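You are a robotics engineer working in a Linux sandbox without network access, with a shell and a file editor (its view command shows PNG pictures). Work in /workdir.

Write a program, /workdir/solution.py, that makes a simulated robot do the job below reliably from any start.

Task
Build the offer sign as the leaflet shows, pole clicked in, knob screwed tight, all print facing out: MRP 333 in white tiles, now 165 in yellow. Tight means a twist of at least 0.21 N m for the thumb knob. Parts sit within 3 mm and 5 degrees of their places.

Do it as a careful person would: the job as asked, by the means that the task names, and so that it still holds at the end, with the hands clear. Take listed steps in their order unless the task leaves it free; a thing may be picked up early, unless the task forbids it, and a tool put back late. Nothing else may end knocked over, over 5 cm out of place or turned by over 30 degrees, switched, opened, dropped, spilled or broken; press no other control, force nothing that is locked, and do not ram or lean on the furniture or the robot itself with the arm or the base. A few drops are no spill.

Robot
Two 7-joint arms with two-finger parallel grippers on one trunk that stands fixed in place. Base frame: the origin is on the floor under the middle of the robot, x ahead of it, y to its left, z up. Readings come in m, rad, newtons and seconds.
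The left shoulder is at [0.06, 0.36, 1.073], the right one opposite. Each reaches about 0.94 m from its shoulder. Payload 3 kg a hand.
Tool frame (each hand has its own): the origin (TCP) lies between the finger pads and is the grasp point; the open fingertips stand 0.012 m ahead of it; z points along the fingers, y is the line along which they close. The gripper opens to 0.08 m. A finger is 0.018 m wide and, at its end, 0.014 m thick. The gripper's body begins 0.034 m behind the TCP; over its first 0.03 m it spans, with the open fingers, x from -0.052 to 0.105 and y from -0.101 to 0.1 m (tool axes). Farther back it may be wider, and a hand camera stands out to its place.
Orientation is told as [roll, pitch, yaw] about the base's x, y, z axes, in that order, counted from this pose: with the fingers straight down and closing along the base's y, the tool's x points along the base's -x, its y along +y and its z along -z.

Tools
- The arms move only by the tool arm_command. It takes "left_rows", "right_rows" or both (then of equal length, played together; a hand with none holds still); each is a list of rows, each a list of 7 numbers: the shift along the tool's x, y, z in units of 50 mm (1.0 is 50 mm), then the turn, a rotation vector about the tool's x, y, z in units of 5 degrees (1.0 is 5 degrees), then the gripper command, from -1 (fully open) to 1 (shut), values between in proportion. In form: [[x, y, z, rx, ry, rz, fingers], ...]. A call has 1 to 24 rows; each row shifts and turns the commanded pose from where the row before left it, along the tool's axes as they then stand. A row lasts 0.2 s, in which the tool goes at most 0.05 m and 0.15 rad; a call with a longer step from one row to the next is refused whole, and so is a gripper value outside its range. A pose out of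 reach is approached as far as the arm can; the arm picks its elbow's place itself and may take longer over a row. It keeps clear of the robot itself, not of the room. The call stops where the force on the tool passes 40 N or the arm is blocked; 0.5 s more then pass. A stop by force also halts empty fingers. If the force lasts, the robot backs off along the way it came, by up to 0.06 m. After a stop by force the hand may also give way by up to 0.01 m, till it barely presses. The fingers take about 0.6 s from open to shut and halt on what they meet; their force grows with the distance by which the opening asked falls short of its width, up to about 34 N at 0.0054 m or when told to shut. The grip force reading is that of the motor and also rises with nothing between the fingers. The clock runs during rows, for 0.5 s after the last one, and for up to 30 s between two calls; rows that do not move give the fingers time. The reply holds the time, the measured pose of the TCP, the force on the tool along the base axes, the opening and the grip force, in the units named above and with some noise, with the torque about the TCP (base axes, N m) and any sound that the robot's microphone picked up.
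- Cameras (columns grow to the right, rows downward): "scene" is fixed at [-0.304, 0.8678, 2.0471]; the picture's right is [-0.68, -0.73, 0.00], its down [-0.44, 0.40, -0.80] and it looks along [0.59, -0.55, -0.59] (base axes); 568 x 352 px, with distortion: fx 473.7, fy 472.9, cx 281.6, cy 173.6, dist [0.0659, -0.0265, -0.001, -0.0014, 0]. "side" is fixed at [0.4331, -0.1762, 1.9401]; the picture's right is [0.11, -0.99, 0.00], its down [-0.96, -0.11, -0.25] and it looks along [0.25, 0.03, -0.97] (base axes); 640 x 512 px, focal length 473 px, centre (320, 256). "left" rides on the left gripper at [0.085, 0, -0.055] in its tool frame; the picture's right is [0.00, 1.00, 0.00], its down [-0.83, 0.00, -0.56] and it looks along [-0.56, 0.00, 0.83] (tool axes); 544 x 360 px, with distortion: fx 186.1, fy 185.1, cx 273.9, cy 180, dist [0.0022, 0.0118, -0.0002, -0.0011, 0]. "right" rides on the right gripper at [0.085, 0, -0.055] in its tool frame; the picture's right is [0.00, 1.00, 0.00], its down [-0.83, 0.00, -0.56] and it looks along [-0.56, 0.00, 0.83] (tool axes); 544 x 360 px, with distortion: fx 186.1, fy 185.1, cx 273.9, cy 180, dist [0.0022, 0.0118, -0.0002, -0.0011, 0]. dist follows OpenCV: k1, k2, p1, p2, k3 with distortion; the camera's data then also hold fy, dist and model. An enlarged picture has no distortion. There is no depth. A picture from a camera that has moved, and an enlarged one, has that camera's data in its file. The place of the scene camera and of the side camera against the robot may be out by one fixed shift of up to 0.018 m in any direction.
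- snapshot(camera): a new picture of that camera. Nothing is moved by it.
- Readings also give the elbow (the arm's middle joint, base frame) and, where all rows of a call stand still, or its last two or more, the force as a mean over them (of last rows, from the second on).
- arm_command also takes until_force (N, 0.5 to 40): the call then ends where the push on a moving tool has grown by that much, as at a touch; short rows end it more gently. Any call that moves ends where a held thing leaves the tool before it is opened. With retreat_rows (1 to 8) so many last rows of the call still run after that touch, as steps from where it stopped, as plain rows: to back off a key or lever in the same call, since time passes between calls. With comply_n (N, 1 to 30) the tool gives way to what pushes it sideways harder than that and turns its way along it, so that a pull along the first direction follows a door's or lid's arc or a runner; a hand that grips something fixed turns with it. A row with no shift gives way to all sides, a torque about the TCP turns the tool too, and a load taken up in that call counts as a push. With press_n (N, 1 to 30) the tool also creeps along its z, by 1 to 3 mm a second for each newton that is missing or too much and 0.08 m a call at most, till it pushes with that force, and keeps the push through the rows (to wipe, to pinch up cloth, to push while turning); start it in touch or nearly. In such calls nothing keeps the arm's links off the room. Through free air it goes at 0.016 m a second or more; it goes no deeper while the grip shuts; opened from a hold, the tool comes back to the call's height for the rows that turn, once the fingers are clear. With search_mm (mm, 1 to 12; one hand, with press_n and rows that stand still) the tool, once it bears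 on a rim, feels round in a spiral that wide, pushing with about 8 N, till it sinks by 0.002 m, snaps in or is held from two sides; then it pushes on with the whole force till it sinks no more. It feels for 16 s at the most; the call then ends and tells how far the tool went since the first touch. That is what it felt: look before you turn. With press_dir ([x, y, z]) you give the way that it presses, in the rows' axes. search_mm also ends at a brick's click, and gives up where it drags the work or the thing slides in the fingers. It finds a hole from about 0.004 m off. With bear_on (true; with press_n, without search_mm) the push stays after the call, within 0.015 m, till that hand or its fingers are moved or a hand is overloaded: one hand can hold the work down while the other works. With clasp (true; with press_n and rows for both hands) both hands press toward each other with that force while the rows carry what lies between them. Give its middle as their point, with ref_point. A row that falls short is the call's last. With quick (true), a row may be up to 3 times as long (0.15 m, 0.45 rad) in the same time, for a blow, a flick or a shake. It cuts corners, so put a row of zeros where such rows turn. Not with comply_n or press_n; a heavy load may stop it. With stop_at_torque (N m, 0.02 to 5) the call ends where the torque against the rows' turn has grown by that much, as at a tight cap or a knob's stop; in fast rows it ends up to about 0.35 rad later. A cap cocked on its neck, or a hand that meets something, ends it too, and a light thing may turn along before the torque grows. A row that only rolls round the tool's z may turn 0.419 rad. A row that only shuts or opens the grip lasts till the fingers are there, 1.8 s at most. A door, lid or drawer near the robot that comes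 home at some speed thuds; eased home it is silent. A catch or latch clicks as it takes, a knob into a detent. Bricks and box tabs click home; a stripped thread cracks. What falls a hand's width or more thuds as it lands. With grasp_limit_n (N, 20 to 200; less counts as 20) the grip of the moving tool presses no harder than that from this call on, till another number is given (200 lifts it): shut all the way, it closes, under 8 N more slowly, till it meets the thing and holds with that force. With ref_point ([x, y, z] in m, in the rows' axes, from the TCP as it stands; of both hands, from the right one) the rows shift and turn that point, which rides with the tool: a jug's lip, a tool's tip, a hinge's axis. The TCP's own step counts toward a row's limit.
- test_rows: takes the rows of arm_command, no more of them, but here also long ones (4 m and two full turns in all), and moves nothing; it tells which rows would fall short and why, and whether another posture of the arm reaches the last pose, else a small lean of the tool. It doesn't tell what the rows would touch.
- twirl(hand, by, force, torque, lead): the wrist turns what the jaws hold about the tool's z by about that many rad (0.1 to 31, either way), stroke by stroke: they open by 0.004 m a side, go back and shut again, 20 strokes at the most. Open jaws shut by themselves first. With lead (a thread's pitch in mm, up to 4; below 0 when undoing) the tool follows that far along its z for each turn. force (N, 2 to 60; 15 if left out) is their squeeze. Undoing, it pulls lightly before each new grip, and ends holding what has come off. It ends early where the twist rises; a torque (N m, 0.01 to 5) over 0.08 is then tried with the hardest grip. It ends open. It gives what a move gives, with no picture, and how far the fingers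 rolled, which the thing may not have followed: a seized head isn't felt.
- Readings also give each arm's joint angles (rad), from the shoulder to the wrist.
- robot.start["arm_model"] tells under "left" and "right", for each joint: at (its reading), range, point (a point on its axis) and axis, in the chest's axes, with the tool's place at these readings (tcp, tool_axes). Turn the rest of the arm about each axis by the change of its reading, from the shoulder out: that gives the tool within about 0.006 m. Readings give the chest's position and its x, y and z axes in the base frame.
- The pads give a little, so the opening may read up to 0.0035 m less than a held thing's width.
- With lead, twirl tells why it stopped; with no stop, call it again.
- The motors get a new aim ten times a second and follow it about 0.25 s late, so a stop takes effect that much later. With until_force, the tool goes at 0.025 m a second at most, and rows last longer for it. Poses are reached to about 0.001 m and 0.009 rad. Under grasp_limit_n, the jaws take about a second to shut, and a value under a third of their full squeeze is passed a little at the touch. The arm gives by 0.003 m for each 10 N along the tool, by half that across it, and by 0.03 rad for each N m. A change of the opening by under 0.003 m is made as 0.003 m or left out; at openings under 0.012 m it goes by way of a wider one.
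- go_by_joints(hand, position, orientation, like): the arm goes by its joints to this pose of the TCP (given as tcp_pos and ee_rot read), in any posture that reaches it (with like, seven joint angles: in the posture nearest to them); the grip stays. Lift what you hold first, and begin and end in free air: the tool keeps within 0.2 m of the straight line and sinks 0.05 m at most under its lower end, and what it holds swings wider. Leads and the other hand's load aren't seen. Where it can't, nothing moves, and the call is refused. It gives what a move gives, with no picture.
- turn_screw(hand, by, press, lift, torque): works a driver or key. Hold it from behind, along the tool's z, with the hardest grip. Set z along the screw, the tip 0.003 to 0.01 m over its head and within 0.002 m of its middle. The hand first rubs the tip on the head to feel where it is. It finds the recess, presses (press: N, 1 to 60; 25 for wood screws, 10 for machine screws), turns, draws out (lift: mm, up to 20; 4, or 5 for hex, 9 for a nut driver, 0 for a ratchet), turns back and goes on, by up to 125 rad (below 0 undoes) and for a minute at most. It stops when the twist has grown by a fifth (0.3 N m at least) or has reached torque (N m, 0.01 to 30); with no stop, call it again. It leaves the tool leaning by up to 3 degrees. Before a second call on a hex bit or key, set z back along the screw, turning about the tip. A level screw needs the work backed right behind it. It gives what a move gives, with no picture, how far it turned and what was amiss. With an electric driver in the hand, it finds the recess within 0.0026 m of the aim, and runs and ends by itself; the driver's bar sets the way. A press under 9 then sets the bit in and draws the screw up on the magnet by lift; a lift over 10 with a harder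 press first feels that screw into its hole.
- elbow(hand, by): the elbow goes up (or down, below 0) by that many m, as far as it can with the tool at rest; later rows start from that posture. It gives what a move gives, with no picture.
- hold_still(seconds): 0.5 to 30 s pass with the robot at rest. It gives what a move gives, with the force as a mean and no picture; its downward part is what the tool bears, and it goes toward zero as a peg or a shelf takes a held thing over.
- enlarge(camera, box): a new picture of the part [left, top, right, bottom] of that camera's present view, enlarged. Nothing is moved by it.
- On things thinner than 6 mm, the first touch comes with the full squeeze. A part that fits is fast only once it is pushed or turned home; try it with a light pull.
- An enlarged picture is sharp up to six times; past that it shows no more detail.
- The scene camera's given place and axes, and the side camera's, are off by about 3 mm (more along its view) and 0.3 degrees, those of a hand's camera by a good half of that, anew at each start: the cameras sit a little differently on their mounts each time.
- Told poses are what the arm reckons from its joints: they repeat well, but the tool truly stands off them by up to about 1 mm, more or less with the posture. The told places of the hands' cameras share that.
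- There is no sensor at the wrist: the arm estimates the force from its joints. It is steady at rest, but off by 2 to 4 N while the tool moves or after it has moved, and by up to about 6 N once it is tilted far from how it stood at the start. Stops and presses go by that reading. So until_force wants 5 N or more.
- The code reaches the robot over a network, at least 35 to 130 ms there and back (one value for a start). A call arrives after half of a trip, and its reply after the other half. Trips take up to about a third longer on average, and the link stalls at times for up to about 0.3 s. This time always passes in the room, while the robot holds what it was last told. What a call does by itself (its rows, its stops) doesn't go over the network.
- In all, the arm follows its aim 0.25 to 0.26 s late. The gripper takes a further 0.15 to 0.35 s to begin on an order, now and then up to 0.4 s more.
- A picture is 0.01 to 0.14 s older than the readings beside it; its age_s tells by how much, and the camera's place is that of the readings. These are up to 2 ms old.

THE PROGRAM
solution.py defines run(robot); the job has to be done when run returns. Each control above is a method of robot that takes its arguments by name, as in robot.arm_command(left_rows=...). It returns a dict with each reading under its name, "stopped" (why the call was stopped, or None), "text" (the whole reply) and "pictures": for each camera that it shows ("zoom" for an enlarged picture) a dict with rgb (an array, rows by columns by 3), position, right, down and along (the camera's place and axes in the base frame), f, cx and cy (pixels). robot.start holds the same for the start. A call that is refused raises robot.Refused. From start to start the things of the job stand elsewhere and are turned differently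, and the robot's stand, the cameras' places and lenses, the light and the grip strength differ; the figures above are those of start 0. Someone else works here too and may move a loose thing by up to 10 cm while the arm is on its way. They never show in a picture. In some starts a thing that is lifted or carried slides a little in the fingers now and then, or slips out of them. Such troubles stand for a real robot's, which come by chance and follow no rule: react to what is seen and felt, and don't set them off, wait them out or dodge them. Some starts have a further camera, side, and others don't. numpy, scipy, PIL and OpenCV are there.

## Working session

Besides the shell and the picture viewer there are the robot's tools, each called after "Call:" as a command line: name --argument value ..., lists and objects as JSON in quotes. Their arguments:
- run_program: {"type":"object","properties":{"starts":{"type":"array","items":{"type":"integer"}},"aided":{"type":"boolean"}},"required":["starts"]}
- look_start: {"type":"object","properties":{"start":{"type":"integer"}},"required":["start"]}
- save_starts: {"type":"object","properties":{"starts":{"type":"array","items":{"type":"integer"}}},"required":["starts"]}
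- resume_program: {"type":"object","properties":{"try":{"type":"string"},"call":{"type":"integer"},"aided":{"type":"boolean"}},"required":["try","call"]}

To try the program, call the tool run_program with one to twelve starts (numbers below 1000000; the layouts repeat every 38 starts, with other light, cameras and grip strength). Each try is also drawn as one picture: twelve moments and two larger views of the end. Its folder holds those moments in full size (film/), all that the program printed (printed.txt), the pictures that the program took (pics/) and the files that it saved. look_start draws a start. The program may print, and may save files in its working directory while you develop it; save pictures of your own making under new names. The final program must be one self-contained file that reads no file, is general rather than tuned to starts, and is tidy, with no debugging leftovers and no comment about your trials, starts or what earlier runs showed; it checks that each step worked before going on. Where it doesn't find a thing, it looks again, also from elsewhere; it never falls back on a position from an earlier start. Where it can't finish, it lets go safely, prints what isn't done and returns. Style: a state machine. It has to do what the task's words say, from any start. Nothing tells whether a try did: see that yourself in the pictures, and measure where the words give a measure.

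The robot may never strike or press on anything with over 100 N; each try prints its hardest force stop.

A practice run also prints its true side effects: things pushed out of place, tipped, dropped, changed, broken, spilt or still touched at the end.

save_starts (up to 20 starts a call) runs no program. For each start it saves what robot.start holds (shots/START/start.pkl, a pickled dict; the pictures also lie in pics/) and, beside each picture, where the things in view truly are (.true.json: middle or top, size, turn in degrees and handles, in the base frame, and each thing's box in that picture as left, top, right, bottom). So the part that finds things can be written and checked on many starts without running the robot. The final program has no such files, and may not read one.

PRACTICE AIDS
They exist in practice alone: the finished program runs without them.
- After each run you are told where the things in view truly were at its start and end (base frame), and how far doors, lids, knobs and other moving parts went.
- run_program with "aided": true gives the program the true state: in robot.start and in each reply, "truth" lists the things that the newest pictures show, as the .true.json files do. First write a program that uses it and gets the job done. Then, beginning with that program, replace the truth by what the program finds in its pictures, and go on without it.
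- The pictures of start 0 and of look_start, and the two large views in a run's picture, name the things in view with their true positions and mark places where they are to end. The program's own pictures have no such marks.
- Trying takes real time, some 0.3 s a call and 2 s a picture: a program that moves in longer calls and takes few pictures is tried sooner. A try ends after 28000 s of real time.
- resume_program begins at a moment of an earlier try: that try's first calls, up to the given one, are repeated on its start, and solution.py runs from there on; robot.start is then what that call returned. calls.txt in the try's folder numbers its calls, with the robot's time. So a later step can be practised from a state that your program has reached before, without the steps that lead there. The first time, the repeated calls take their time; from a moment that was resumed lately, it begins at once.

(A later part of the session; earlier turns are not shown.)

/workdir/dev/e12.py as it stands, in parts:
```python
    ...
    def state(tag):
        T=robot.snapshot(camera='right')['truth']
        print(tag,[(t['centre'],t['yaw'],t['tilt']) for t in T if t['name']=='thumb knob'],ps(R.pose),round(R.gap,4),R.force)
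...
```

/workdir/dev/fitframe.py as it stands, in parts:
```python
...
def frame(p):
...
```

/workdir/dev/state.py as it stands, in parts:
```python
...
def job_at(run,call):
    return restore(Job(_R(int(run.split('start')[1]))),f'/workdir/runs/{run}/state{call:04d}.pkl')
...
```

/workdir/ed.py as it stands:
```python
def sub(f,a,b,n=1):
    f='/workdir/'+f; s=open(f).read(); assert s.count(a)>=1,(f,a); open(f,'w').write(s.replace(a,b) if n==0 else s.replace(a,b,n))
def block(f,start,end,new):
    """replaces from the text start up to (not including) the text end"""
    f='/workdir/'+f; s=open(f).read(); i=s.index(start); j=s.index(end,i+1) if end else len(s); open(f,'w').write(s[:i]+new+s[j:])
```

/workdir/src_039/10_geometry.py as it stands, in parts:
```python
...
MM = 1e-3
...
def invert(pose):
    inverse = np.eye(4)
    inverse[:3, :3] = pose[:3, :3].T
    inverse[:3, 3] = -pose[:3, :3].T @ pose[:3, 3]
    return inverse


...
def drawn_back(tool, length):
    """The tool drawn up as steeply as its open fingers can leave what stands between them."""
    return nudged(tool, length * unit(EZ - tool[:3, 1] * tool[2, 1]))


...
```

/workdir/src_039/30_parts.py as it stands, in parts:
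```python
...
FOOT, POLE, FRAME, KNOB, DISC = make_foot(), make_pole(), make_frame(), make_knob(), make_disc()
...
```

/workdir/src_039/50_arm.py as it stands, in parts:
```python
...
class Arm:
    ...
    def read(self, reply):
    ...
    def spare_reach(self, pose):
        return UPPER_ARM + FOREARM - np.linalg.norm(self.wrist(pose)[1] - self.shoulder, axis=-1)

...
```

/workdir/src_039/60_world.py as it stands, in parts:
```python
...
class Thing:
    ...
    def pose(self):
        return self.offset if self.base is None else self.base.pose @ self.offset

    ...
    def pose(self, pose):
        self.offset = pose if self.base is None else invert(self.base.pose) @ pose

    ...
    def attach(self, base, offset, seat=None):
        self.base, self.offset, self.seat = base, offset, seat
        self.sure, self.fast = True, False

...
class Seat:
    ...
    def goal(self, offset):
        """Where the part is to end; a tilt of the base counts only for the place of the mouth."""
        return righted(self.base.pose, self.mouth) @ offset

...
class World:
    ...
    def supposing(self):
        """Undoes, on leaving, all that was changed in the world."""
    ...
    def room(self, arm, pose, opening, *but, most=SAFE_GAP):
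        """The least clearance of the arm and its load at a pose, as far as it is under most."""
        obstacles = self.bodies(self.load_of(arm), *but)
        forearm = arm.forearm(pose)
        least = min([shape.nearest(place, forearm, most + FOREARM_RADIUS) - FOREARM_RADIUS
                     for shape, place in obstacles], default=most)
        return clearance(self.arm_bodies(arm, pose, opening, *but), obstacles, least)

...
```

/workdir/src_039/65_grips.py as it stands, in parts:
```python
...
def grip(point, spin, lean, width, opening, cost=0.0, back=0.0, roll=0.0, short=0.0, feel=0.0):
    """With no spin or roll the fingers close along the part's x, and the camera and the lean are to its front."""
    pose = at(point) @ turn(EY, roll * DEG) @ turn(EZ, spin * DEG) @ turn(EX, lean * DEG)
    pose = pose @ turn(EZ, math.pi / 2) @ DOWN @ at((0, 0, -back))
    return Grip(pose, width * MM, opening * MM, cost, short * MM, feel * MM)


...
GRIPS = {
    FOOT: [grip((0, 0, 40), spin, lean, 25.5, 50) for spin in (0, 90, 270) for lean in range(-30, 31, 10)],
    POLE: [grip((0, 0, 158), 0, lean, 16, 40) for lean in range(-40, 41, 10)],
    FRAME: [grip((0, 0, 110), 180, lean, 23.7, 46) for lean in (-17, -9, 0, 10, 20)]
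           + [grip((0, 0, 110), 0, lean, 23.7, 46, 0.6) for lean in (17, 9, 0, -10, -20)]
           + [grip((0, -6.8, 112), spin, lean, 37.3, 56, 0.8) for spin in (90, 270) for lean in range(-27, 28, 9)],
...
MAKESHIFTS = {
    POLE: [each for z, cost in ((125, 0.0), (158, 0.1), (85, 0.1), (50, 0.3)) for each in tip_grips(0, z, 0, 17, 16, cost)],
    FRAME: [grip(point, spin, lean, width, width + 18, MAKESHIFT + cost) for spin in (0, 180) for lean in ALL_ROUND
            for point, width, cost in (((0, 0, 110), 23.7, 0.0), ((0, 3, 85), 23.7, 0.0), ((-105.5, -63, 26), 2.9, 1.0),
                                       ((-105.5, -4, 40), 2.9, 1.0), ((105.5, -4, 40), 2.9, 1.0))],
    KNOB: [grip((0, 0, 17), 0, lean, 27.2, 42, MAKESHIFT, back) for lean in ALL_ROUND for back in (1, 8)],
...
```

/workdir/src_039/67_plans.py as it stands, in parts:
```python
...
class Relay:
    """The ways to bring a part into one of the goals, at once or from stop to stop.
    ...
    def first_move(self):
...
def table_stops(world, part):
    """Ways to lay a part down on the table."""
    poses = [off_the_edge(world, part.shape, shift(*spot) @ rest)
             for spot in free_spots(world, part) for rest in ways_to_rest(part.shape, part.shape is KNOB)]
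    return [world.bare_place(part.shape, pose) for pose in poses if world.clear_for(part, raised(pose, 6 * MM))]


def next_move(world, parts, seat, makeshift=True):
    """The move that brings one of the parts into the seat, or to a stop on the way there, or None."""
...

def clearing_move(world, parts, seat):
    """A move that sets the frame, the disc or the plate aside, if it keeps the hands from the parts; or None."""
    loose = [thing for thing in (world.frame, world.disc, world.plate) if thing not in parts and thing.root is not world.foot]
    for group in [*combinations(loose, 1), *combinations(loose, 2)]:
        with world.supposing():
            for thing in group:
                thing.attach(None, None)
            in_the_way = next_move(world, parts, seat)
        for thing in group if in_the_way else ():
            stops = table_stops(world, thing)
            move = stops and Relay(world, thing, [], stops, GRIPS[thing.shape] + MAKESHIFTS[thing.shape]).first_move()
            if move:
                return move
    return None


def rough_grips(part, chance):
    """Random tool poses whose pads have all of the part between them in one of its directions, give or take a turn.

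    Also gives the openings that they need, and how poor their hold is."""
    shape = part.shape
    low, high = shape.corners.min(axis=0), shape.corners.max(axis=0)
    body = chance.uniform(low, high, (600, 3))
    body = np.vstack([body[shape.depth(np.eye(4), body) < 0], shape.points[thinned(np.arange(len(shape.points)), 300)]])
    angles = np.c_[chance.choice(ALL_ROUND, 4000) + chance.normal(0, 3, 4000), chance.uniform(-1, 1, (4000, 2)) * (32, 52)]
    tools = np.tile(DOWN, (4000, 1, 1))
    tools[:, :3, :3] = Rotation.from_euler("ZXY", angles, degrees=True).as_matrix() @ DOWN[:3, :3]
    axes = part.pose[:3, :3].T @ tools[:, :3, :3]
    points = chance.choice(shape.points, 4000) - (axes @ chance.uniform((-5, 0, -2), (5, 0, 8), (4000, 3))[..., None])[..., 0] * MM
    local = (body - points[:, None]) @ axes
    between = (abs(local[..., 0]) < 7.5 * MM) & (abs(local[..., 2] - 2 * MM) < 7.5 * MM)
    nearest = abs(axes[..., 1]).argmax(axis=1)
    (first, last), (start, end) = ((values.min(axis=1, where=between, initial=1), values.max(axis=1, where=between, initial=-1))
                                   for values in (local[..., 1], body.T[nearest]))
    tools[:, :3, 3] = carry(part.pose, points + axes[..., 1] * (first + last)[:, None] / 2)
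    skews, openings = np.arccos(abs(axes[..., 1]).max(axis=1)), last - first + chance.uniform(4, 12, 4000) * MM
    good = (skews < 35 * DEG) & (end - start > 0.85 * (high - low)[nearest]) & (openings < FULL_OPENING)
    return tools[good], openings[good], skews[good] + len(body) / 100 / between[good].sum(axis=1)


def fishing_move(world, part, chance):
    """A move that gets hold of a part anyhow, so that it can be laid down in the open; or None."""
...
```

```bash
cd /workdir && cat dev/trace.py | cut -c1-200; cat dev/state.py
```

```text
import time as _time, pickle as _pickle
from PIL import Image
np.set_printoptions(precision=1,suppress=True,linewidth=200)
_log=open('log.txt','w'); _S={'calls':0,'truth':[],'time':0,'n':0,'t0':_time.time()}
def log(*a): print(*a,file=_log,flush=True)
def ps(T): return '[%.1f %.1f %.1f] h%.1f t%.1f'%(*T[:3,3]/MM,heading_of(T)/DEG,tilt_of(T)/DEG)
def snap(name,views,items,gain=1.5):
    ims=[]
    for view in views:
        im=np.clip(view.rgb*float(gain),0,255).astype(np.uint8).copy()
        for shape,pose in items:
            p,t=shape.outline(pose,view.eye); s=view.sees(p,items)
            for u in view.project(p[s])[0]: cv2.circle(im,(int(round(u[0]*16)),int(round(u[1]*16))),10,(255,60,255),-1,cv2.LINE_AA,4)
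        ims.append(cv2.resize(im,(544,358)) if im.shape[:2]!=(358,544) else im)
    _S['n']+=1; f=f'o{_S["n"]:03d}_{name.replace(" ","_")}.jpg'; Image.fromarray(np.hstack(ims)).save(f,quality=85); return f[:4]
_call=Arm.call
def call(self,control,**k):
    _S['calls']+=1; r=_call(self,control,**k); _S['time']=r.get('time',_S['time'])
    if r.get('truth'): _S['truth']=r['truth']
    extra=[l for l in r.get('text','').split('\n') if l.startswith(('heard','stopped','fingers rolled'))]
    _S['text']=[l for l in r.get('text','').split('\n') if not l.startswith(('left_','right_','time','chest'))]
    if 'left_joint angles' in r: _S['q']={h:r[h+'_joint angles'] for h in('left','right')}
    extra=[l.replace('the force on the tool changed by as much as was asked','touch')[:60] for l in extra]
    if extra: log('      ',self.side,control,'#%d'%_S['calls'],extra,r.get(self.side+'_wrist_force'),r.get(self.side+'_finger_gap'))
    return r
Arm.call=call
def truth_error(thing,pose):
    key={'foot':'sign foot','pole':'sign pole','frame':'sign frame','knob':'thumb knob','disc':'offer disc','tile rack':'tile holder','parts holder':'sign parts holder'}.get(thing.name,thing.name).spl
    m=carry(pose,thing.shape.middle); c=[t for t in _S['truth'] if all(k in t['name'] for k in key) and 'centre' in t]
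    if not c: return ''
    t=min(c,key=lambda t:np.linalg.norm(m-t['centre'])); return ' err %s h%.0f tilt%s'%((m-t['centre'])/MM,wrapped(heading_of(pose)-(t.get('yaw',0)+90)*DEG)/DEG,t.get('tilt'))
_fit=fit
def fit(*a,**k):
    _S['fit']=_fit(*a,**k); _S.setdefault('scores',[]).append(_S['fit'].score); return _S['fit']
_measure=Eyes.measure
def measure(self,thing,views,freedom):
    before=thing.pose; ok=_measure(self,thing,views,freedom); m=_S['fit']
    f=snap(thing.name,views,[(thing.shape,m.pose)])
    log('     ',f,'fit',thing.name,'%.2f'%m.score,'moved',(carry(m.pose,thing.shape.middle)-carry(before,thing.shape.middle))/MM,'%.1fdeg'%(angle_between(before,m.pose)/DEG),truth_error(thing,m.pose),
Eyes.measure=measure
_observe_load=Eyes.observe_load
def observe_load(self,arm,views):
    thing=self.world.load_of(arm); before=thing.pose; _S['scores']=[]
    try: _observe_load(self,arm,views)
    finally:
        f=snap('held '+thing.name,views,[thing.body]); sc=_S['scores']
        log('     ',f,'held',thing.name,len(views),'%.2f/%.2f/%.2f'%(sc[0],max(sc[1:-1]),sc[-1]),'moved',(thing.middle-carry(before,thing.shape.middle))/MM,'%.1fdeg'%(angle_between(before,thing.pose)/
_stud=Eyes.centre_on_stud
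def centre_on_stud(self,views):
    before=self.world.frame.pose; _stud(self,views); m=_S['fit']
    log('     ',snap('stud',views,[(STUD,m.pose)]),'stud %.2f'%m.score,(m.pose-before@invert(at(FRAME_ON_POLE)))[:3,3]/MM)
Eyes.centre_on_stud=centre_on_stud
_side=Eyes.side_view
def side_view(self,holder,seat):
    v=_side(self,holder,seat); a=self.world.other(holder)
    if v is None: log('      NO SIDE VIEW %.2f'%_S['fit'].score); return v
    f=snap('side '+seat.base.name,[v],[seat.base.body]); d=seat.mouth-v.eye
    log('     ',f,'side %.2f'%_S['fit'].score,'bias',(v.eye-a.camera()[:3,3])/MM,'span %.0f slant %.0f yaw %.0f'%(np.linalg.norm(d)/MM,math.degrees(math.acos(-unit(d)[2])),math.degrees(math.atan2(d[1]
Eyes.side_view=side_view
Eyes.observe_load=observe_load
_press=Arm.press
def press(self,force,**k):
    z=self.pose[:3,3].copy(); _press(self,force,**k); log('      press',force,k,(self.pose[:3,3]-z)/MM,_S['text'])
Arm.press=press
_go=Arm.go
def go(self,*goals,**k):
    try: _go(self,*goals,**k)
    except Setback:
        g=goals[-1]; log('      go failed',self.side,g[:3,3]/MM,'miss',(self.pose[:3,3]-g[:3,3])/MM,'%.1fdeg'%(angle_between(self.pose,g)/DEG),'spare %.0f twist %.0f swing'%(self.spare_reach(g)/MM,sel
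Arm.go=go
_find=Eyes.find
def find_(self,thing,spots,views):
    t0=_time.time(); m=_find(self,thing,spots,views)
    if thing.shape in(KNOB,*CARDS,POLE):
        _S['nf']=_S.get('nf',0)+1; w=self.world
        _pickle.dump({'name':thing.name,'spots':spots,'views':[(v.rgb,v.camera,v.focal,v.centre+.5,v.white,v.blockers[0][1]) for v in views],'others':[(t.name,t.pose) for t in w.things if t.known and 
    if m.pose is None: log('      find',thing.name,'nothing'); return m
    f=snap('find '+thing.name,views[-2:],[(self.world.whole(thing),m.pose)])
    log('     ',f,'find',thing.name,'%.2f'%m.score,ps(m.pose),truth_error(thing,m.pose),'%.0fs'%(_time.time()-t0)); return m
Eyes.find=find_
_look_for=Eyes.look_for
def look_for(self,thing,*a):
    ok=_look_for(self,thing,*a)
    if ok or _S['fit'].score>.25: log('      look_for',thing.name,ok,'%.2f'%_S['fit'].score,truth_error(thing,_S['fit'].pose))
    return ok
Eyes.look_for=look_for
def _traced(name):
    inner=getattr(Job,name)
    def outer(self,*a):
        note=''
        if name=='approach':
            m=self.move; z=(m.part.pose@m.grip.pose)[:3,2]; note='%s %s %s lean %.0f cost %.2f -> %s'%(m.arm.side,m.part.name,m.part.digit or '',math.degrees(math.acos(min(1,-z[2]))),m.cost,m.seat.bas
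        if name=='search': note=a[0].name
        if name=='drag': note=self.pull/MM
        if name not in('choose','secure','plan_move'): log('#%d %.0fs/%.0fs'%(_S['calls'],_S['time'],_time.time()-_S['t0']),name,note)
        if name=='choose':
            _S['saves']=_S.get('saves',{}); _S['saves'][_S['calls']]=1; save(self,'state%04d.pkl'%_S['calls'])
        try: r=inner(self,*a)
        except Setback as e: log('   SETBACK',e,'height %.1f'%(self.height()/MM) if name=='insert' else ''); raise
        except Exception: log('   CRASH',__import__('traceback').format_exc()); raise
        if name=='grasp': log('      gap %.1f'%(self.move.arm.gap/MM))
        if name in('insert','start_knob'): log('      height %.1f'%(self.height()/MM),self.move.arm.force)
        if name=='read_tiles': log('      ',[t.digit for t in self.world.tiles])
        if name=='verify': p=self.world.occupant(self.step.seat); a,b,c=p.seat.misfit(p.offset); log('      misfit %.1f %.1f %.1f'%(a/MM,b/MM,c/DEG))
        return r
    outer.__name__=name; setattr(Job,name,outer)
for _n in 'calibrate choose survey search read_tiles plan_pull plan_move approach grasp drag carry align insert start_knob click release lay_down secure tighten press_home verify inspect recover give_
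    if hasattr(Job,_n): _traced(_n)
_tumble=tumble
def tumble(shape,poses,views,others,chance):
    t0=_time.time(); ms=_tumble(shape,poses,views,others,chance); thing=_S['sought']; w=_S['world']; _S['nt']=_S.get('nt',0)+1
    _pickle.dump({'name':thing.name,'digit':thing.digit,'far':len(poses)>20000,'target':_S['target'],'first':poses[0],'views':[(v.rgb,v.camera,v.focal,v.centre+.5,v.white,v.blockers[0][1]) for v in vi
    if not ms: log('      tumble nothing'); return ms
    f=snap('tumble '+thing.name,views,[(shape,ms[0].pose)])
    log('     ',f,'tum%02d'%_S['nt'],'far' if len(poses)>20000 else 'close',len(views),' '.join('%.2f'%m.score for m in ms[:4]),'at',carry(ms[0].pose,shape.middle)/MM,'y',ms[0].pose[:3,1],'z',ms[0].po
_examine=Eyes.examine
def examine(self,part,pose):
    _S.update(sought=part,world=self.world,target=carry(pose,part.shape.middle)); return _examine(self,part,pose)
Eyes.examine=examine
_look_round=Eyes.look_round
def look_round(self,part,target):
    _S.update(sought=part,world=self.world,target=target); ok=_look_round(self,part,target)
    log('      look_round',ok,'%.2f'%_S['fit'].score,truth_error(part,part.pose) if ok else ''); return ok
Eyes.look_round=look_round
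_replan=Job.replan
def replan(self):
    r=_replan(self); log('      replan',r,self.move.seat and self.move.seat.base.name,'cost %.2f'%self.move.cost); return r
Job.replan=replan
def save(job,f):
    w=job.world; seats=[s.seat for s in job.steps]
    if any(w.load_of(a) for a in job.arms): return
    code=lambda s:None if s is None else seats.index(s) if s in seats else (w.things.index(s.base),s.offsets[0],s.entry/MM,s.tip/MM)
    _pickle.dump({'things':[dict(vars(t),shape=None,base=w.things.index(t.base) if t.base else None,seat=code(t.seat)) for t in w.things],
      'arms':[{k:v for k,v in vars(a).items() if k not in('robot','grip')} for a in job.arms],'job':{k:getattr(job,k) for k in('foot_placed','knob_sought','drags')}},open(f,'wb'))
def restore(job,f):
    d=_pickle.load(open(f,'rb')); w=job.world; seats=[s.seat for s in job.steps]
    for t,v in zip(w.things,d['things']):
        s=v['seat']; vars(t).update(v,shape=t.shape,base=None if v['base'] is None else w.things[v['base']],seat=None if s is None else seats[s] if isinstance(s,int) else Seat(w.things[s[0]],t.shape,*
    for a,v in zip(job.arms,d['arms']): vars(a).update(v)
    vars(job).update(d['job']); return job
def resume(robot,start,f,call):
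    robot.start=_pickle.load(open(f'/workdir/shots/{start%38}/start.pkl','rb')); job=restore(Job(robot),f); job.calibrate=job.choose; _S['calls']=call; return job
_route0=World.route
def route0(self,arm,goal):
    way=_route0(self,arm,goal)
    if self.load_of(arm): log('      way',[(carry(invert(self.station.pose),p[:3,3])/MM).round(0).astype(int).tolist() for p in [arm.aim,*way]])
    return way
World.route=route0
exec(open('/workdir/dev/core.py').read())
class _R:
    Refused=Exception
    def __init__(s,start): s.start=pickle.load(open(f'/workdir/shots/{start%38}/start.pkl','rb'))
_t=open('/workdir/dev/trace.py').read(); import pickle as _pickle; exec(_t[_t.index('def restore'):_t.index('def resume')])
def job_at(run,call):
    return restore(Job(_R(int(run.split('start')[1]))),f'/workdir/runs/{run}/state{call:04d}.pkl')
def view_of(run,n,arm,gap=80):
    v=loadv(f'/workdir/runs/{run}/pics/{n:03d}_zoom',invert(arm.told_mount)@arm.mount,white=arm.white)
    v.tool=v.camera@invert(arm.mount); v.blockers=[(finger_shape(gap),v.tool)]; return v
```

```bash
cd /workdir && grep -v "^ *o[0-9]* fit\|^ *o[0-9]* find\|look_for" runs/039_start174/log.txt | cut -c1-200 | sed -n 18,130p
```

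```text
      gap 16.0
#78 144s/350s carry 
      way [[678, 122, 201], [643, 177, 217], [361, 147, 244], [312, 101, 220]]
#81 151s/360s align 
      o022 side 0.53 bias [ 1.5  0.6 -1.2] span 289 slant 68 yaw -65
      o023 held pole 2 0.74/0.74/0.77 moved [-1.   0.1 -0.5] 0.6deg  err [1.7 0.8 0.1] h1 tilt0
#91 162s/375s insert 
      height 1.5 [-0.3 -1.8  7.8]
#92 166s/381s click 
       right arm_command #93 ['heard: snap'] [-0.9, -1.2, 29.1] 0.016
      press 30 {} [ 0.5  0.  -1.2] ["right joints allow a turn about the tool's z of: [1.571, -4.538]", 'heard: snap']
#95 170s/386s release 
#97 174s/389s verify 
      misfit 1.1 -0.5 1.1
#98 174s/389s approach right frame  lean 17 cost 1.26 -> pole
#107 192s/401s grasp 
      gap 23.8
#115 201s/409s carry 
      way [[538, 114, 131], [480, 111, 185], [398, 6, 306], [311, 104, 248]]
       right arm_command #116 ['stopped in row 3 (right hand): the held thing left the tool;'] [0.5, -1.7, -0.1] 0.0
      go failed right [ 733.    23.1 1124.2] miss [   8.  -168.6  -63.6] 1.1deg spare 43 twist 102 swing [ -0.2 -17.    0. ] q [0.03, 0.39, 0.33, 1.67, -0.3, 0.83, -2.65]
   SETBACK the right arm was stopped: stopped in row 3 (right hand): the held thing left the tool; the commanded pose is now the measured one 
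#116 205s/417s recover 
#118 207s/418s search frame
      o029 tum01 far 3 0.41 0.40 0.38 0.39 at [ 717.8 -146.6  909.5] y [-0.4  0.   0.9] z [-0.9  0.1 -0.4]  err [-0.2  0.4  1.5] h0 tilt112 25s
      o030 tum02 close 3 0.37 0.37 0.37 0.36 at [ 718.4 -146.3  908.4] y [-0.4  0.   0.9] z [-0.9  0.1 -0.4]  err [0.4 0.7 0.4] h0 tilt112 14s
      look_round True 0.38  err [0.3 0.7 0.5] h0 tilt112
#132 252s/489s approach right disc  lean 44 cost 3.99 -> station MAKESHIFT at [  0.  -12.6  55. ] y[-1.  0.  0.] z[ 0.   0.7 -0.7] w71 put lean 46
#137 272s/501s grasp 
      gap 70.0
#145 282s/509s carry 
      way [[599, -27, 82], [658, 9, 110], [686, 28, 97], [816, 23, 105], [855, -50, 30]]
#149 290s/518s align 
      o033 held disc 1 0.68/0.68/0.43 moved [-0.6 -0.6  1. ] 0.5deg  err [-1.5  0.2 -0.3] h-0 tilt90
#156 296s/524s insert 
       right arm_command #157 ['stopped in row 4 (right hand): touch; the commanded pose now'] [0.3, -0.5, 1.8] 0.0698
      height 1.2 [ 0.3 -0.5  1.8]
#157 297s/525s release 
#159 300s/528s approach right disc  lean 0 cost 3.51 -> station MAKESHIFT at [  0.  -11.7  55. ] y[-1.  0.  0.] z[ 0.  1. -0.] w71 put lean 0
#164 307s/532s grasp 
      gap 70.2
#172 317s/538s carry 
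      way [[853, -49, 32], [855, -42, 27]]
#173 319s/541s align 
      o036 held disc 1 0.72/0.72/0.33 moved [-0.5 -0.2 -0.1] 0.2deg  err [-0.5  0.4  0.5] h-0 tilt90
#180 324s/546s insert 
      height 0.3 [-0.2 -1.2  9.6]
#181 326s/547s release 
#184 330s/551s approach right disc  lean 0 cost 3.50 -> station MAKESHIFT at [  0.  -11.7  55. ] y[-1.  0.  0.] z[ 0.  1. -0.] w71 put lean 0
#189 336s/555s grasp 
      gap 70.2
#197 345s/560s carry 
      way [[853, -42, 32], [855, -41, 26]]
#198 347s/562s align 
      o039 held disc 1 0.71/0.71/0.32 moved [-0.2 -0.2 -0.2] 0.1deg  err [0.2 1.1 0.2] h0 tilt90
#205 353s/567s insert 
      height 0.3 [-1.3 -1.3  8.2]
#206 354s/568s release 
#209 358s/572s approach right disc  lean 0 cost 3.50 -> station MAKESHIFT at [  0.  -11.7  55. ] y[-1.  0.  0.] z[ 0.  1. -0.] w71 put lean 0
#214 364s/575s grasp 
      gap 70.6
#222 374s/582s carry 
      way [[854, -41, 32], [855, -41, 27]]
#223 375s/584s align 
      o042 held disc 1 0.71/0.71/0.29 moved [-0.3 -0.2 -0. ] 0.3deg  err [-0.6  0.6  0.3] h-1 tilt90
#227 378s/587s insert 
       right arm_command #228 ['stopped in row 4 (right hand): touch; the commanded pose now'] [0.4, -1.7, -0.8] 0.0706
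      height 0.5 [ 0.4 -1.7 -0.8]
#228 380s/589s release 
#230 382s/591s approach right disc  lean 0 cost 3.50 -> station MAKESHIFT at [  0.  -11.7  55. ] y[-1.  0.  0.] z[ 0.  1. -0.] w71 put lean 0
#235 388s/595s grasp 
      gap 70.2
#241 396s/600s carry 
      way [[854, -42, 33], [855, -42, 27]]
#242 398s/602s align 
      o045 held disc 1 0.71/0.72/0.34 moved [ 0.1 -0.2 -0. ] 0.4deg  err [-0.5  0.3  0.4] h0 tilt90
#247 402s/605s insert 
       right arm_command #248 ['stopped in row 4 (right hand): touch; the commanded pose now'] [-0.2, 0.5, 0.5] 0.0706
      height 0.7 [-0.2  0.5  0.5]
#248 403s/606s release 
#250 406s/609s approach right disc  lean 0 cost 3.50 -> station MAKESHIFT at [  0.  -11.7  55. ] y[-1.  0.  0.] z[ 0.  1. -0.] w71 put lean 0
#255 411s/613s grasp 
      gap 70.6
#263 421s/619s carry 
      way [[853, -43, 32], [855, -42, 26]]
#264 423s/621s align 
      o048 held disc 1 0.70/0.70/0.29 moved [-0.2 -0.2 -0.1] 0.2deg  err [-0.1  0.2  0.8] h0 tilt90
#271 428s/626s insert 
       right arm_command #272 ['stopped in row 4 (right hand): touch; the commanded pose now'] [-0.5, -0.8, 0.4] 0.0706
      height 0.6 [-0.5 -0.8  0.4]
#272 430s/627s release 
#274 433s/630s approach right disc  lean 0 cost 3.50 -> station MAKESHIFT at [  0.  -11.7  55. ] y[-1.  0.  0.] z[ 0.  1. -0.] w71 put lean 0
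#279 438s/634s grasp 
      gap 70.2
#287 448s/640s carry 
      way [[856, -42, 33], [856, -43, 27]]
#288 449s/641s align 
      o051 held disc 1 0.71/0.72/0.34 moved [-0.  -0.2 -0.2] 0.4deg  err [-0.1  0.3  0.4] h0 tilt90
#295 455s/646s insert 
       right arm_command #296 ['stopped in row 4 (right hand): touch; the commanded pose now'] [-0.5, -0.8, 0.6] 0.0702
      height 0.4 [-0.5 -0.8  0.6]
#296 457s/647s release 
#298 459s/650s approach right disc  lean 0 cost 3.50 -> station MAKESHIFT at [  0.  -11.7  55. ] y[-1.  0.  0.] z[ 0.  1. -0.] w71 put lean 0
#303 466s/654s grasp 
      gap 70.2
#311 476s/660s carry 
      way [[855, -41, 32], [855, -42, 27]]
#312 477s/661s align 
      o054 held disc 1 0.72/0.72/0.34 moved [-0.2  0.1  0. ] 0.2deg  err [-0.2  0.2 -0. ] h0 tilt90
#317 481s/665s insert 
       right arm_command #318 ['stopped in row 4 (right hand): touch; the commanded pose now'] [-0.3, -1.9, -0.4] 0.0702
      height 0.3 [-0.3 -1.9 -0.4]
#318 483s/666s release 
```

View /workdir/runs/039_start174/film.png

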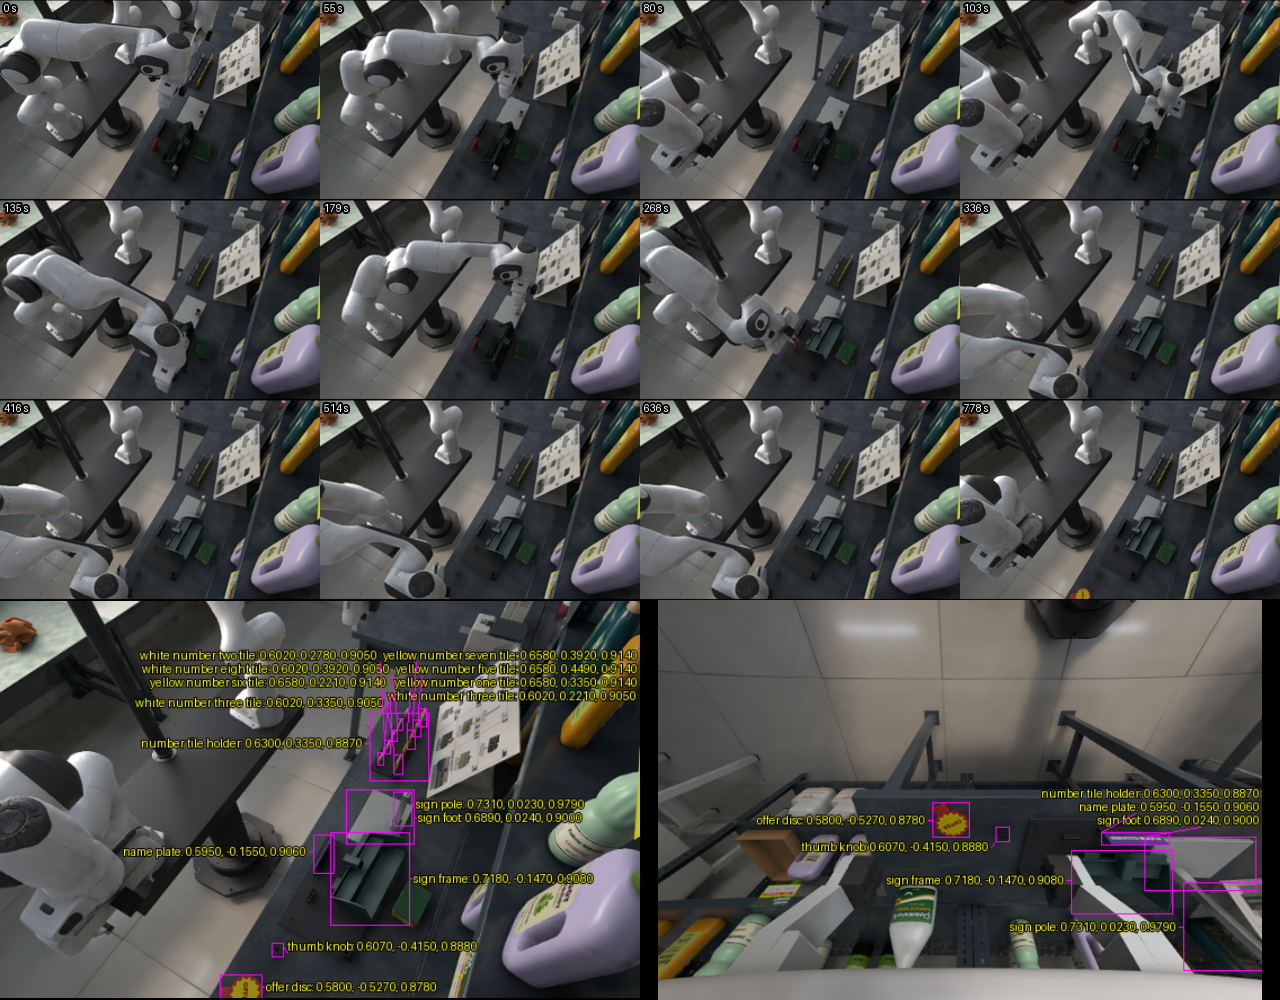

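```bash
cd /workdir && ls runs/039_start174/state* | head -20 | tr '\n' ' '; cat dev/core.py | head -30; cat dev/why.py | head -40; cat > v/t174.py <<'E'
exec(open('/workdir/dev/state.py').read())
import time
job=job_at('039_start174',132); w=job.world; seat=job.steps[1].seat
print(w.frame.pose.round(3))
def show(m):
    if not m: return None
    return (m.arm.side,m.part.name,round(m.cost,2),m.seat.base.name,(m.seat.goal(m.offset)[:3,3]/MM).round(),(m.grip.pose[:3,3]/MM).round())
for group in [(),(w.disc,),(w.plate,),(w.disc,w.plate)]:
    t=time.time()
    with w.supposing():
        for th in group: th.attach(None,None)
        print([g.name for g in group],show(next_move(w,[w.frame],seat)),'%.0fs'%(time.time()-t))
t=time.time(); m=fishing_move(w,w.frame,np.random.default_rng(0)); print(m and (m.arm.side,m.cost,m.grip.pose.round(3)),time.time()-t)
E
python3 v/t174.py
```

```text
runs/039_start174/state0004.pkl runs/039_start174/state0010.pkl runs/039_start174/state0016.pkl runs/039_start174/state0023.pkl runs/039_start174/state0028.pkl runs/039_start174/state0033.pkl runs/039_start174/state0037.pkl runs/039_start174/state0059.pkl runs/039_start174/state0064.pkl runs/039_start174/state0097.pkl runs/039_start174/state0098.pkl runs/039_start174/state0118.pkl runs/039_start174/state0132.pkl runs/039_start174/state0159.pkl runs/039_start174/state0184.pkl runs/039_start174/state0209.pkl runs/039_start174/state0230.pkl runs/039_start174/state0250.pkl runs/039_start174/state0274.pkl runs/039_start174/state0298.pkl # loads the src modules into one namespace for offline work
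import glob,json,pickle,os
from PIL import Image,ImageDraw
for _f in sorted(glob.glob('/workdir/src/*.py')):
    exec(compile(open(_f).read(),_f,'exec'),globals())
np.set_printoptions(precision=2,suppress=True,linewidth=160)
def cam_of(c):
    T=np.eye(4); T[:3,:3]=Rotation.from_matrix(np.array([c['right'],c['down'],c['along']]).T).as_matrix(); T[:3,3]=c['position']; return T
def loadv(path,C=np.eye(4),**kw):
    path=path.replace('.png','');c=json.load(open(path+'.json'))
    return View(np.array(Image.open(path+'.png').convert('RGB')),cam_of(c)@C,c['f'],(c['cx'],c['cy']),**kw)
def overlay(view,items,k=2,gain=1.0):
    im=cv2.resize(np.clip(view.rgb*float(gain),0,255).astype(np.uint8),None,fx=k,fy=k,interpolation=cv2.INTER_CUBIC)
    for shape,pose in items:
        p,t=shape.outline(pose,view.eye); s=view.sees(p,items)
        for u in view.project(p[s])[0]:
            cv2.circle(im,tuple(int(round(((x+0.5)*k-0.5)*16)) for x in u),int(8*k),(255,60,255),-1,cv2.LINE_AA,4)
    return im
def tool_of(r,h):
    T=np.eye(4); T[:3,:3]=Rotation.from_euler('xyz',r[h+'_ee_rot']).as_matrix()@np.diag([-1.,1,-1]); T[:3,3]=r[h+'_tcp_pos']; return T
def mount_of(start,h):
    d=pickle.load(open(f'/workdir/shots/{start}/start.pkl','rb'))
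    return invert(tool_of(d,h))@cam_of(d['pictures'][h])
def rectify(view,pose,axis,level,us,vs,k=8,gain=1.0,grid=10):
    """picture of the plane coordinate[axis]=level of the pose; us,vs ranges in mm; second axis points up"""
    U,V=np.meshgrid(np.arange(us[0],us[1],1/k),np.arange(vs[1],vs[0],-1/k))
    p=np.insert(np.stack([U,V],-1),axis,level,axis=2)*MM
    px=view.project(carry(pose,p))[0].astype(np.float32)
    im=cv2.remap(np.clip(view.rgb*float(gain),0,255).astype(np.uint8),px,None,cv2.INTER_CUBIC)
    if grid:
exec(open('/workdir/dev/core.py').read()); use('plan38')
def upto(s,n,pull=None):
    j=job_of(s); w=j.world; j.knob_sought=True
    if pull is None: j.plan_pull(); pull=j.pull
    w.foot.pose=nudged(w.foot.pose,pull)
    for st in j.steps[:n]: w.set_in(j.candidates(st)[0],st.seat,st.seat.offsets[0])
    return j
def blame(w,arm,pose,opening):
    out=[]
    for t in w.things:
        if t.known:
            r=min(w.room(arm,drawn_back(pose,l),opening,*[u for u in w.things if u is not t]) for l in(0,.012,.025))
            if r<.4*MM: out.append('%s %.1f'%(t.name,r/MM))
    return out
def explain(j,part,seat,grips,stops):
    w=j.world; r=Relay(w,part,stops,[seat],grips); n0={k:np.isfinite(t).sum(axis=(1,2,3)) for k,t in r.tables.items()}
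    m=r.first_move(); print('move',m and m.cost,'checks',len(r.checked))
    for k,t in r.tables.items(): print(k,n0[k],'\n ->',np.isfinite(t).sum(axis=(1,2,3)))
    return r
if __name__=='__main__':
  for s in map(int,sys.argv[1:]):
    j=upto(s,2,np.array([-.016,0,0])); w=j.world; st=table_stops(w,w.knob); print(s,'knob',w.knob.pose[:3,3],[ (x.goal(x.offsets[0])[:3,3]) for x in st[::20]])
    r=explain(j,w.knob,j.steps[2].seat,GRIPS[KNOB],st)
    r=Relay(w,w.knob,[j.steps[2].seat],GRIPS[KNOB]); t=r.tables['take'][0]
    for i in sorted(zip(*np.nonzero(np.isfinite(t))),key=lambda i:t[i])[:60:6]:
        print(i,'%.2f'%t[i],blame(w,w.arms[i[0]],r.tools[0,i[1],i[2]],.046))
[[-0.07 -0.38 -0.92  0.76]
 [-1.    0.03  0.06 -0.15]
 [ 0.01  0.93 -0.38  0.96]
 [ 0.    0.    0.    1.  ]]
[] None 0s
['disc'] None 0s
['name plate'] None 0s
['disc', 'name plate'] ('left', 'frame', np.float64(5.27), 'station', array([572., 642., 876.]), array([ 0.,  3., 85.])) 0s
None 0.37600231170654297
```

```bash
cd /workdir && cat > v/e1.py <<'E'
from ed import *
block('src/67_plans.py','def clearing_move','def rough_grips','''def clearing_move(world, parts, seat, chance):
    """A move that sets the frame, the disc or the plate aside, if it keeps the hands from the parts; or None."""
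    loose = [thing for thing in (world.frame, world.disc, world.plate) if thing not in parts and thing.root is not world.foot]
    hindering = []
    for group in [*combinations(loose, 1), *combinations(loose, 2)]:
        with world.supposing():
            for thing in group:
                thing.attach(None, None)
            if not set(group) & set(hindering) and next_move(world, parts, seat):
                hindering += group
    for thing in hindering:
        stops = table_stops(world, thing)
        move = stops and Relay(world, thing, [], stops, GRIPS[thing.shape] + MAKESHIFTS[thing.shape]).first_move()
        if move:
            return move
    return next(filter(None, (fishing_move(world, thing, chance) for thing in hindering)), None)


''')
sub('src/90_job.py','clearing_move(world, parts, seat)','clearing_move(world, parts, seat, self.eyes.chance)')
E
python3 v/e1.py; cat >> v/t174.py <<'E'
for call in (132,159):
    job=job_at('039_start174',call); w=job.world; seat=job.steps[1].seat
    m=clearing_move(w,[w.frame],seat,np.random.default_rng(0)); print(m.arm.side,m.part.name,m.cost,m.seat,m.grip.pose.round(3))
E
python3 v/t174.py | tail -12;  grep -v "^ *o[0-9]* fit\|^ *o[0-9]* find\|look_for" runs/039_start161/log.txt | cut -c1-200 | sed -n 12,60p
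```

```text
['disc'] None 0s
['name plate'] None 0s
['disc', 'name plate'] ('left', 'frame', np.float64(5.27), 'station', array([572., 642., 876.]), array([ 0.,  3., 85.])) 0s
None 0.40453362464904785
right disc 3.9933143782638147 <__main__.Seat object at 0x7f053f6426d0> [[-0.   -1.    0.    0.  ]
 [-0.72  0.    0.69 -0.01]
 [-0.69  0.   -0.72  0.06]
 [ 0.    0.    0.    1.  ]]
right name plate 1.8270593671667266 None [[ 0.88 -0.46 -0.13 -0.05]
 [-0.47 -0.88 -0.06  0.  ]
 [-0.09  0.11 -0.99  0.04]
 [ 0.    0.    0.    1.  ]]
      gap 24.9
#58 109s/296s drag [-40.   0.   0.]
#61 114s/303s search foot
#66 120s/321s plan_pull 
#66 120s/322s approach right pole  lean 10 cost 1.14 -> foot
#71 128s/329s grasp 
      gap 16.0
#77 135s/335s carry 
      way [[693, 123, 201], [654, 178, 216], [328, 144, 244], [297, 98, 221]]
       right arm_command #79 ['stopped in row 5 (right hand): the held thing left the tool;'] [-1.6, -0.5, -1.6] 0.0
      go failed right [ 777.6 -111.4 1096.5] miss [  65.9 -226.3    6.2] 4.9deg spare 47 twist -57 swing [ 1.3 -9.9  0. ] q [0.07, 0.71, -0.08, 0.99, 0.05, 1.26, -0.04]
   SETBACK the right arm was stopped: stopped in row 5 (right hand): the held thing left the tool; the commanded pose is now the measured one 
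#79 139s/343s recover 
#81 142s/345s search pole
      o023 tum01 far 3 0.62 0.23 0.22 0.18 at [ 944.8 -355.2  880.9] y [ 0. -0.  1.] z [0.7 0.8 0. ]  err [ 1.8  0.8 -3.1] h-180 tilt90 14s
      o024 tum02 close 3 0.62 0.62 at [ 944.1 -355.8  883.2] y [-0. -0.  1.] z [0.6 0.8 0. ]  err [ 1.1  0.2 -0.8] h-179 tilt90 6s
      look_round True 0.71  err [1.1 0.2 0. ] h-179 tilt90
   SETBACK no hand can bring the pole to its place 
#97 176s/401s recover 
#99 190s/407s search pole
      o025 tum03 far 3 0.61 0.49 0.26 0.19 at [ 944.3 -355.6  882.7] y [-0. -0.  1.] z [0.7 0.8 0. ]  err [ 1.3  0.4 -1.3] h-180 tilt90 16s
      o026 tum04 close 3 0.61 0.61 at [ 944.2 -355.6  882.9] y [-0. -0.  1.] z [0.6 0.8 0. ]  err [ 1.2  0.4 -1.1] h-179 tilt90 6s
      look_round True 0.69  err [1.2 0.5 0. ] h-179 tilt90
   SETBACK no hand can bring the pole to its place 
#111 217s/456s recover 
#113 230s/464s search pole
      o027 tum05 far 3 0.60 0.21 0.20 0.17 at [ 943.9 -355.6  883.2] y [-0. -0.  1.] z [0.7 0.8 0. ]  err [ 0.9  0.4 -0.8] h-180 tilt90 11s
      o028 tum06 close 3 0.63 0.63 0.58 at [ 944.  -355.5  883.4] y [-0. -0.  1.] z [0.6 0.8 0. ]  err [ 1.   0.5 -0.6] h-179 tilt90 4s
      look_round True 0.73  err [1.  0.5 0. ] h-179 tilt90
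   SETBACK no hand can bring the pole to its place 
#125 257s/506s recover 
#127 270s/513s search pole
      o029 tum07 far 3 0.57 0.18 0.17 0.18 at [ 943.9 -355.5  883.3] y [-0. -0.  1.] z [0.7 0.8 0. ]  err [ 0.9  0.5 -0.7] h-180 tilt90 10s
      look_round False 0.16 
      o031 tum08 close 3 0.62 0.61 at [ 944.2 -355.6  883.2] y [-0. -0.  1.] z [0.6 0.8 0. ]  err [ 1.2  0.4 -0.8] h-179 tilt90 4s
      o033 tum09 close 3 0.54 0.54 0.54 at [ 936.7 -363.9  883.2] y [-0. -0.  1.] z [-0.6 -0.8 -0. ]  err [-6.3 -7.9 -0.8] h1 tilt90 5s
      o035 tum10 close 3 0.63 0.62 0.62 at [ 944.1 -355.7  883.3] y [-0. -0.  1.] z [0.6 0.8 0. ]  err [ 1.1  0.3 -0.7] h-179 tilt90 4s
      o037 tum11 close 3 0.64 0.64 0.64 at [ 944.3 -355.5  883.2] y [-0. -0.  1.] z [0.6 0.8 0. ]  err [ 1.3  0.5 -0.8] h-179 tilt90 4s
      o038 tum12 far 3 0.26 0.22 0.22 0.24 at [ 563.5 -446.9  881. ] y [ 0. -0. -1.] z [ 0.  1. -0.]  err [-379.5  -90.9   -3. ] h41 tilt90 9s
      o039 tum13 close 3 0.29 0.29 0.29 0.27 at [ 560.  -471.7  878.1] y [-0. -0. -1.] z [-0. -1.  0.]  err [-383.  -115.7   -5.9] h-139 tilt90 5s
      o040 tum14 close 3 0.27 0.24 0.21 0.20 at [ 559.4 -327.9  878.9] y [0. 0. 1.] z [ 0.  1. -0.]  err [-383.6   28.1   -5.1] h-140 tilt90 4s
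      o041 tum15 close 3 0.30 0.31 0.31 0.29 at [ 559.  -488.4  879.1] y [-0. -0. -1.] z [-0. -1.  0.]  err [-384.  -132.4   -4.9] h-139 tilt90 4s
      look_round False 0.30 
      o042 tum16 far 3 0.39 0.40 0.39 0.37 at [ 563.8 -226.5  882.2] y [-0.   0.1  1. ] z [ 0.  -1.   0.1]  err [-379.2  129.5   -1.8] h41 tilt90 8s
      o043 tum17 close 3 0.32 0.29 0.28 0.28 at [ 560.7 -280.4  876. ] y [0. 0. 1.] z [-0. -1.  0.]  err [-382.3   75.6   -8. ] h41 tilt90 4s
      o044 tum18 close 3 0.28 0.23 0.22 0.21 at [ 560.3 -180.1  876.5] y [0. 0. 1.] z [ 0.  1. -0.]  err [-382.7  175.9   -7.5] h-140 tilt90 5s
      o045 tum19 close 3 0.29 0.24 0.23 0.23 at [ 559.3 -144.9  878.5] y [0. 0. 1.] z [ 0.  1. -0.]  err [-383.7  211.1   -5.5] h-140 tilt90 4s
      look_round False 0.29 
      o046 tum20 far 3 0.52 0.50 0.50 0.49 at [ 565.8 -644.5  907. ] y [0. 0. 1.] z [-0. -1.  0.]  err [-377.2 -288.5   23. ] h41 tilt90 9s
```

View /workdir/runs/039_start161/film.png

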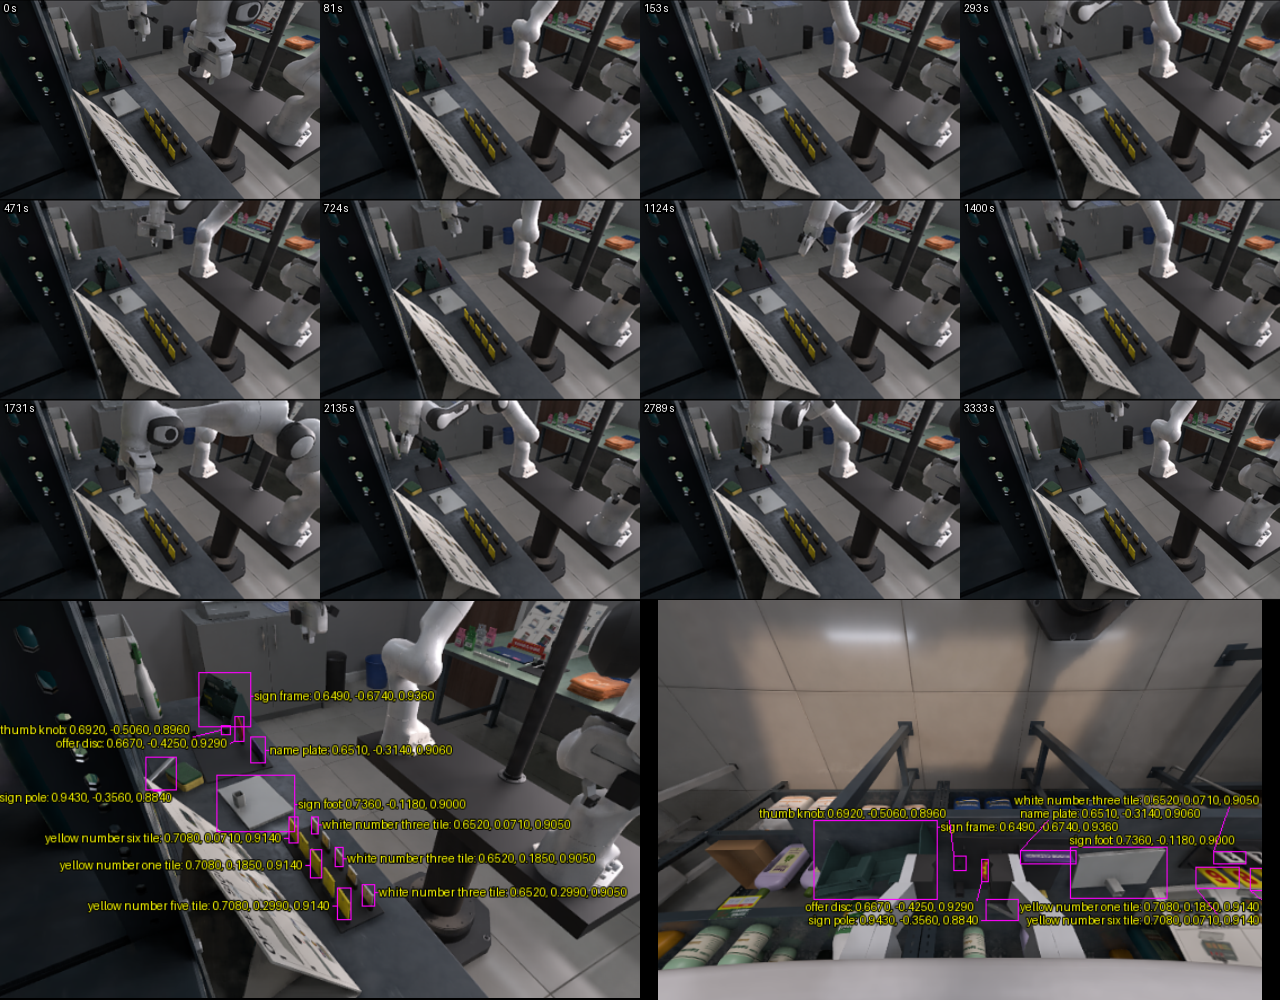

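```bash
cd /workdir && ls runs/039_start161/state* | head -20 | sed 's/.*state//' | tr '\n' ' '; grep -n "STATION\|TABLE_" src/30_parts.py; sed -n '/^def station_shape/,/^$/p' src/30_parts.py; cat > v/t161.py <<'E'
exec(open('/workdir/dev/state.py').read())
import time
job=job_at('039_start161',97); w=job.world; seat=job.steps[0].seat
print(w.pole.pose.round(3),w.station.pose.round(3),w.frame.pose[:3,3],(invert(w.station.pose)@w.pole.pose).round(3))
def blame(w,arm,pose,opening):
    out=[]
    for t in w.things:
        if t.known:
            r=min(w.room(arm,drawn_back(pose,l),opening,*[u for u in w.things if u is not t]) for l in(0,.012,.025))
            if r<.4*MM: out.append('%s %.1f'%(t.name,r/MM))
    return out
gs=MAKESHIFTS[POLE]
r=Relay(w,w.pole,[],[seat],gs); t=r.tables['take'][0]
for i in sorted(zip(*np.nonzero(np.isfinite(t))),key=lambda i:t[i]):
    tool=r.tools[0,i[1],i[2]]; a=w.arms[i[0]]
    print(i[0],(gs[i[1]].pose[:3,3]/MM).round(),tool[:3,2].round(2),'%.2f'%t[i],'spare %.0f'%(a.spare_reach(tool)/MM),blame(w,a,drawn_back(tool,gs[i[1]].feel/2),gs[i[1]].opening))
E
python3 v/t161.py | tail -50
```

```text
0004.pkl 0010.pkl 0016.pkl 0023.pkl 0028.pkl 0033.pkl 0037.pkl 0061.pkl 0066.pkl 0081.pkl 0097.pkl 0099.pkl 0111.pkl 0113.pkl 0125.pkl 0127.pkl 0351.pkl 0380.pkl 0390.pkl 0829.pkl 8:TABLE_TOP, HOLDER_TOP, FOOT_TOP = 0.876, 0.884, 0.888
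9:TABLE_FRONT = -112.0
135:    shape.box((-600, 1200), (TABLE_FRONT, 600), (-60, 0), edges=False)
155:STATION = make_station()
[[-0.76 -0.    0.65  0.89]
 [ 0.65 -0.    0.76 -0.42]
 [ 0.    1.    0.    0.88]
 [ 0.    0.    0.    1.  ]] [[-0.    1.    0.    0.68]
 [-1.   -0.    0.    0.19]
 [ 0.    0.    1.    0.88]
 [ 0.    0.    0.    1.  ]] [ 0.8  -0.37  0.88] [[-0.64  0.   -0.77  0.61]
 [-0.77 -0.    0.64  0.21]
 [ 0.    1.    0.    0.01]
 [ 0.    0.    0.    1.  ]]
```

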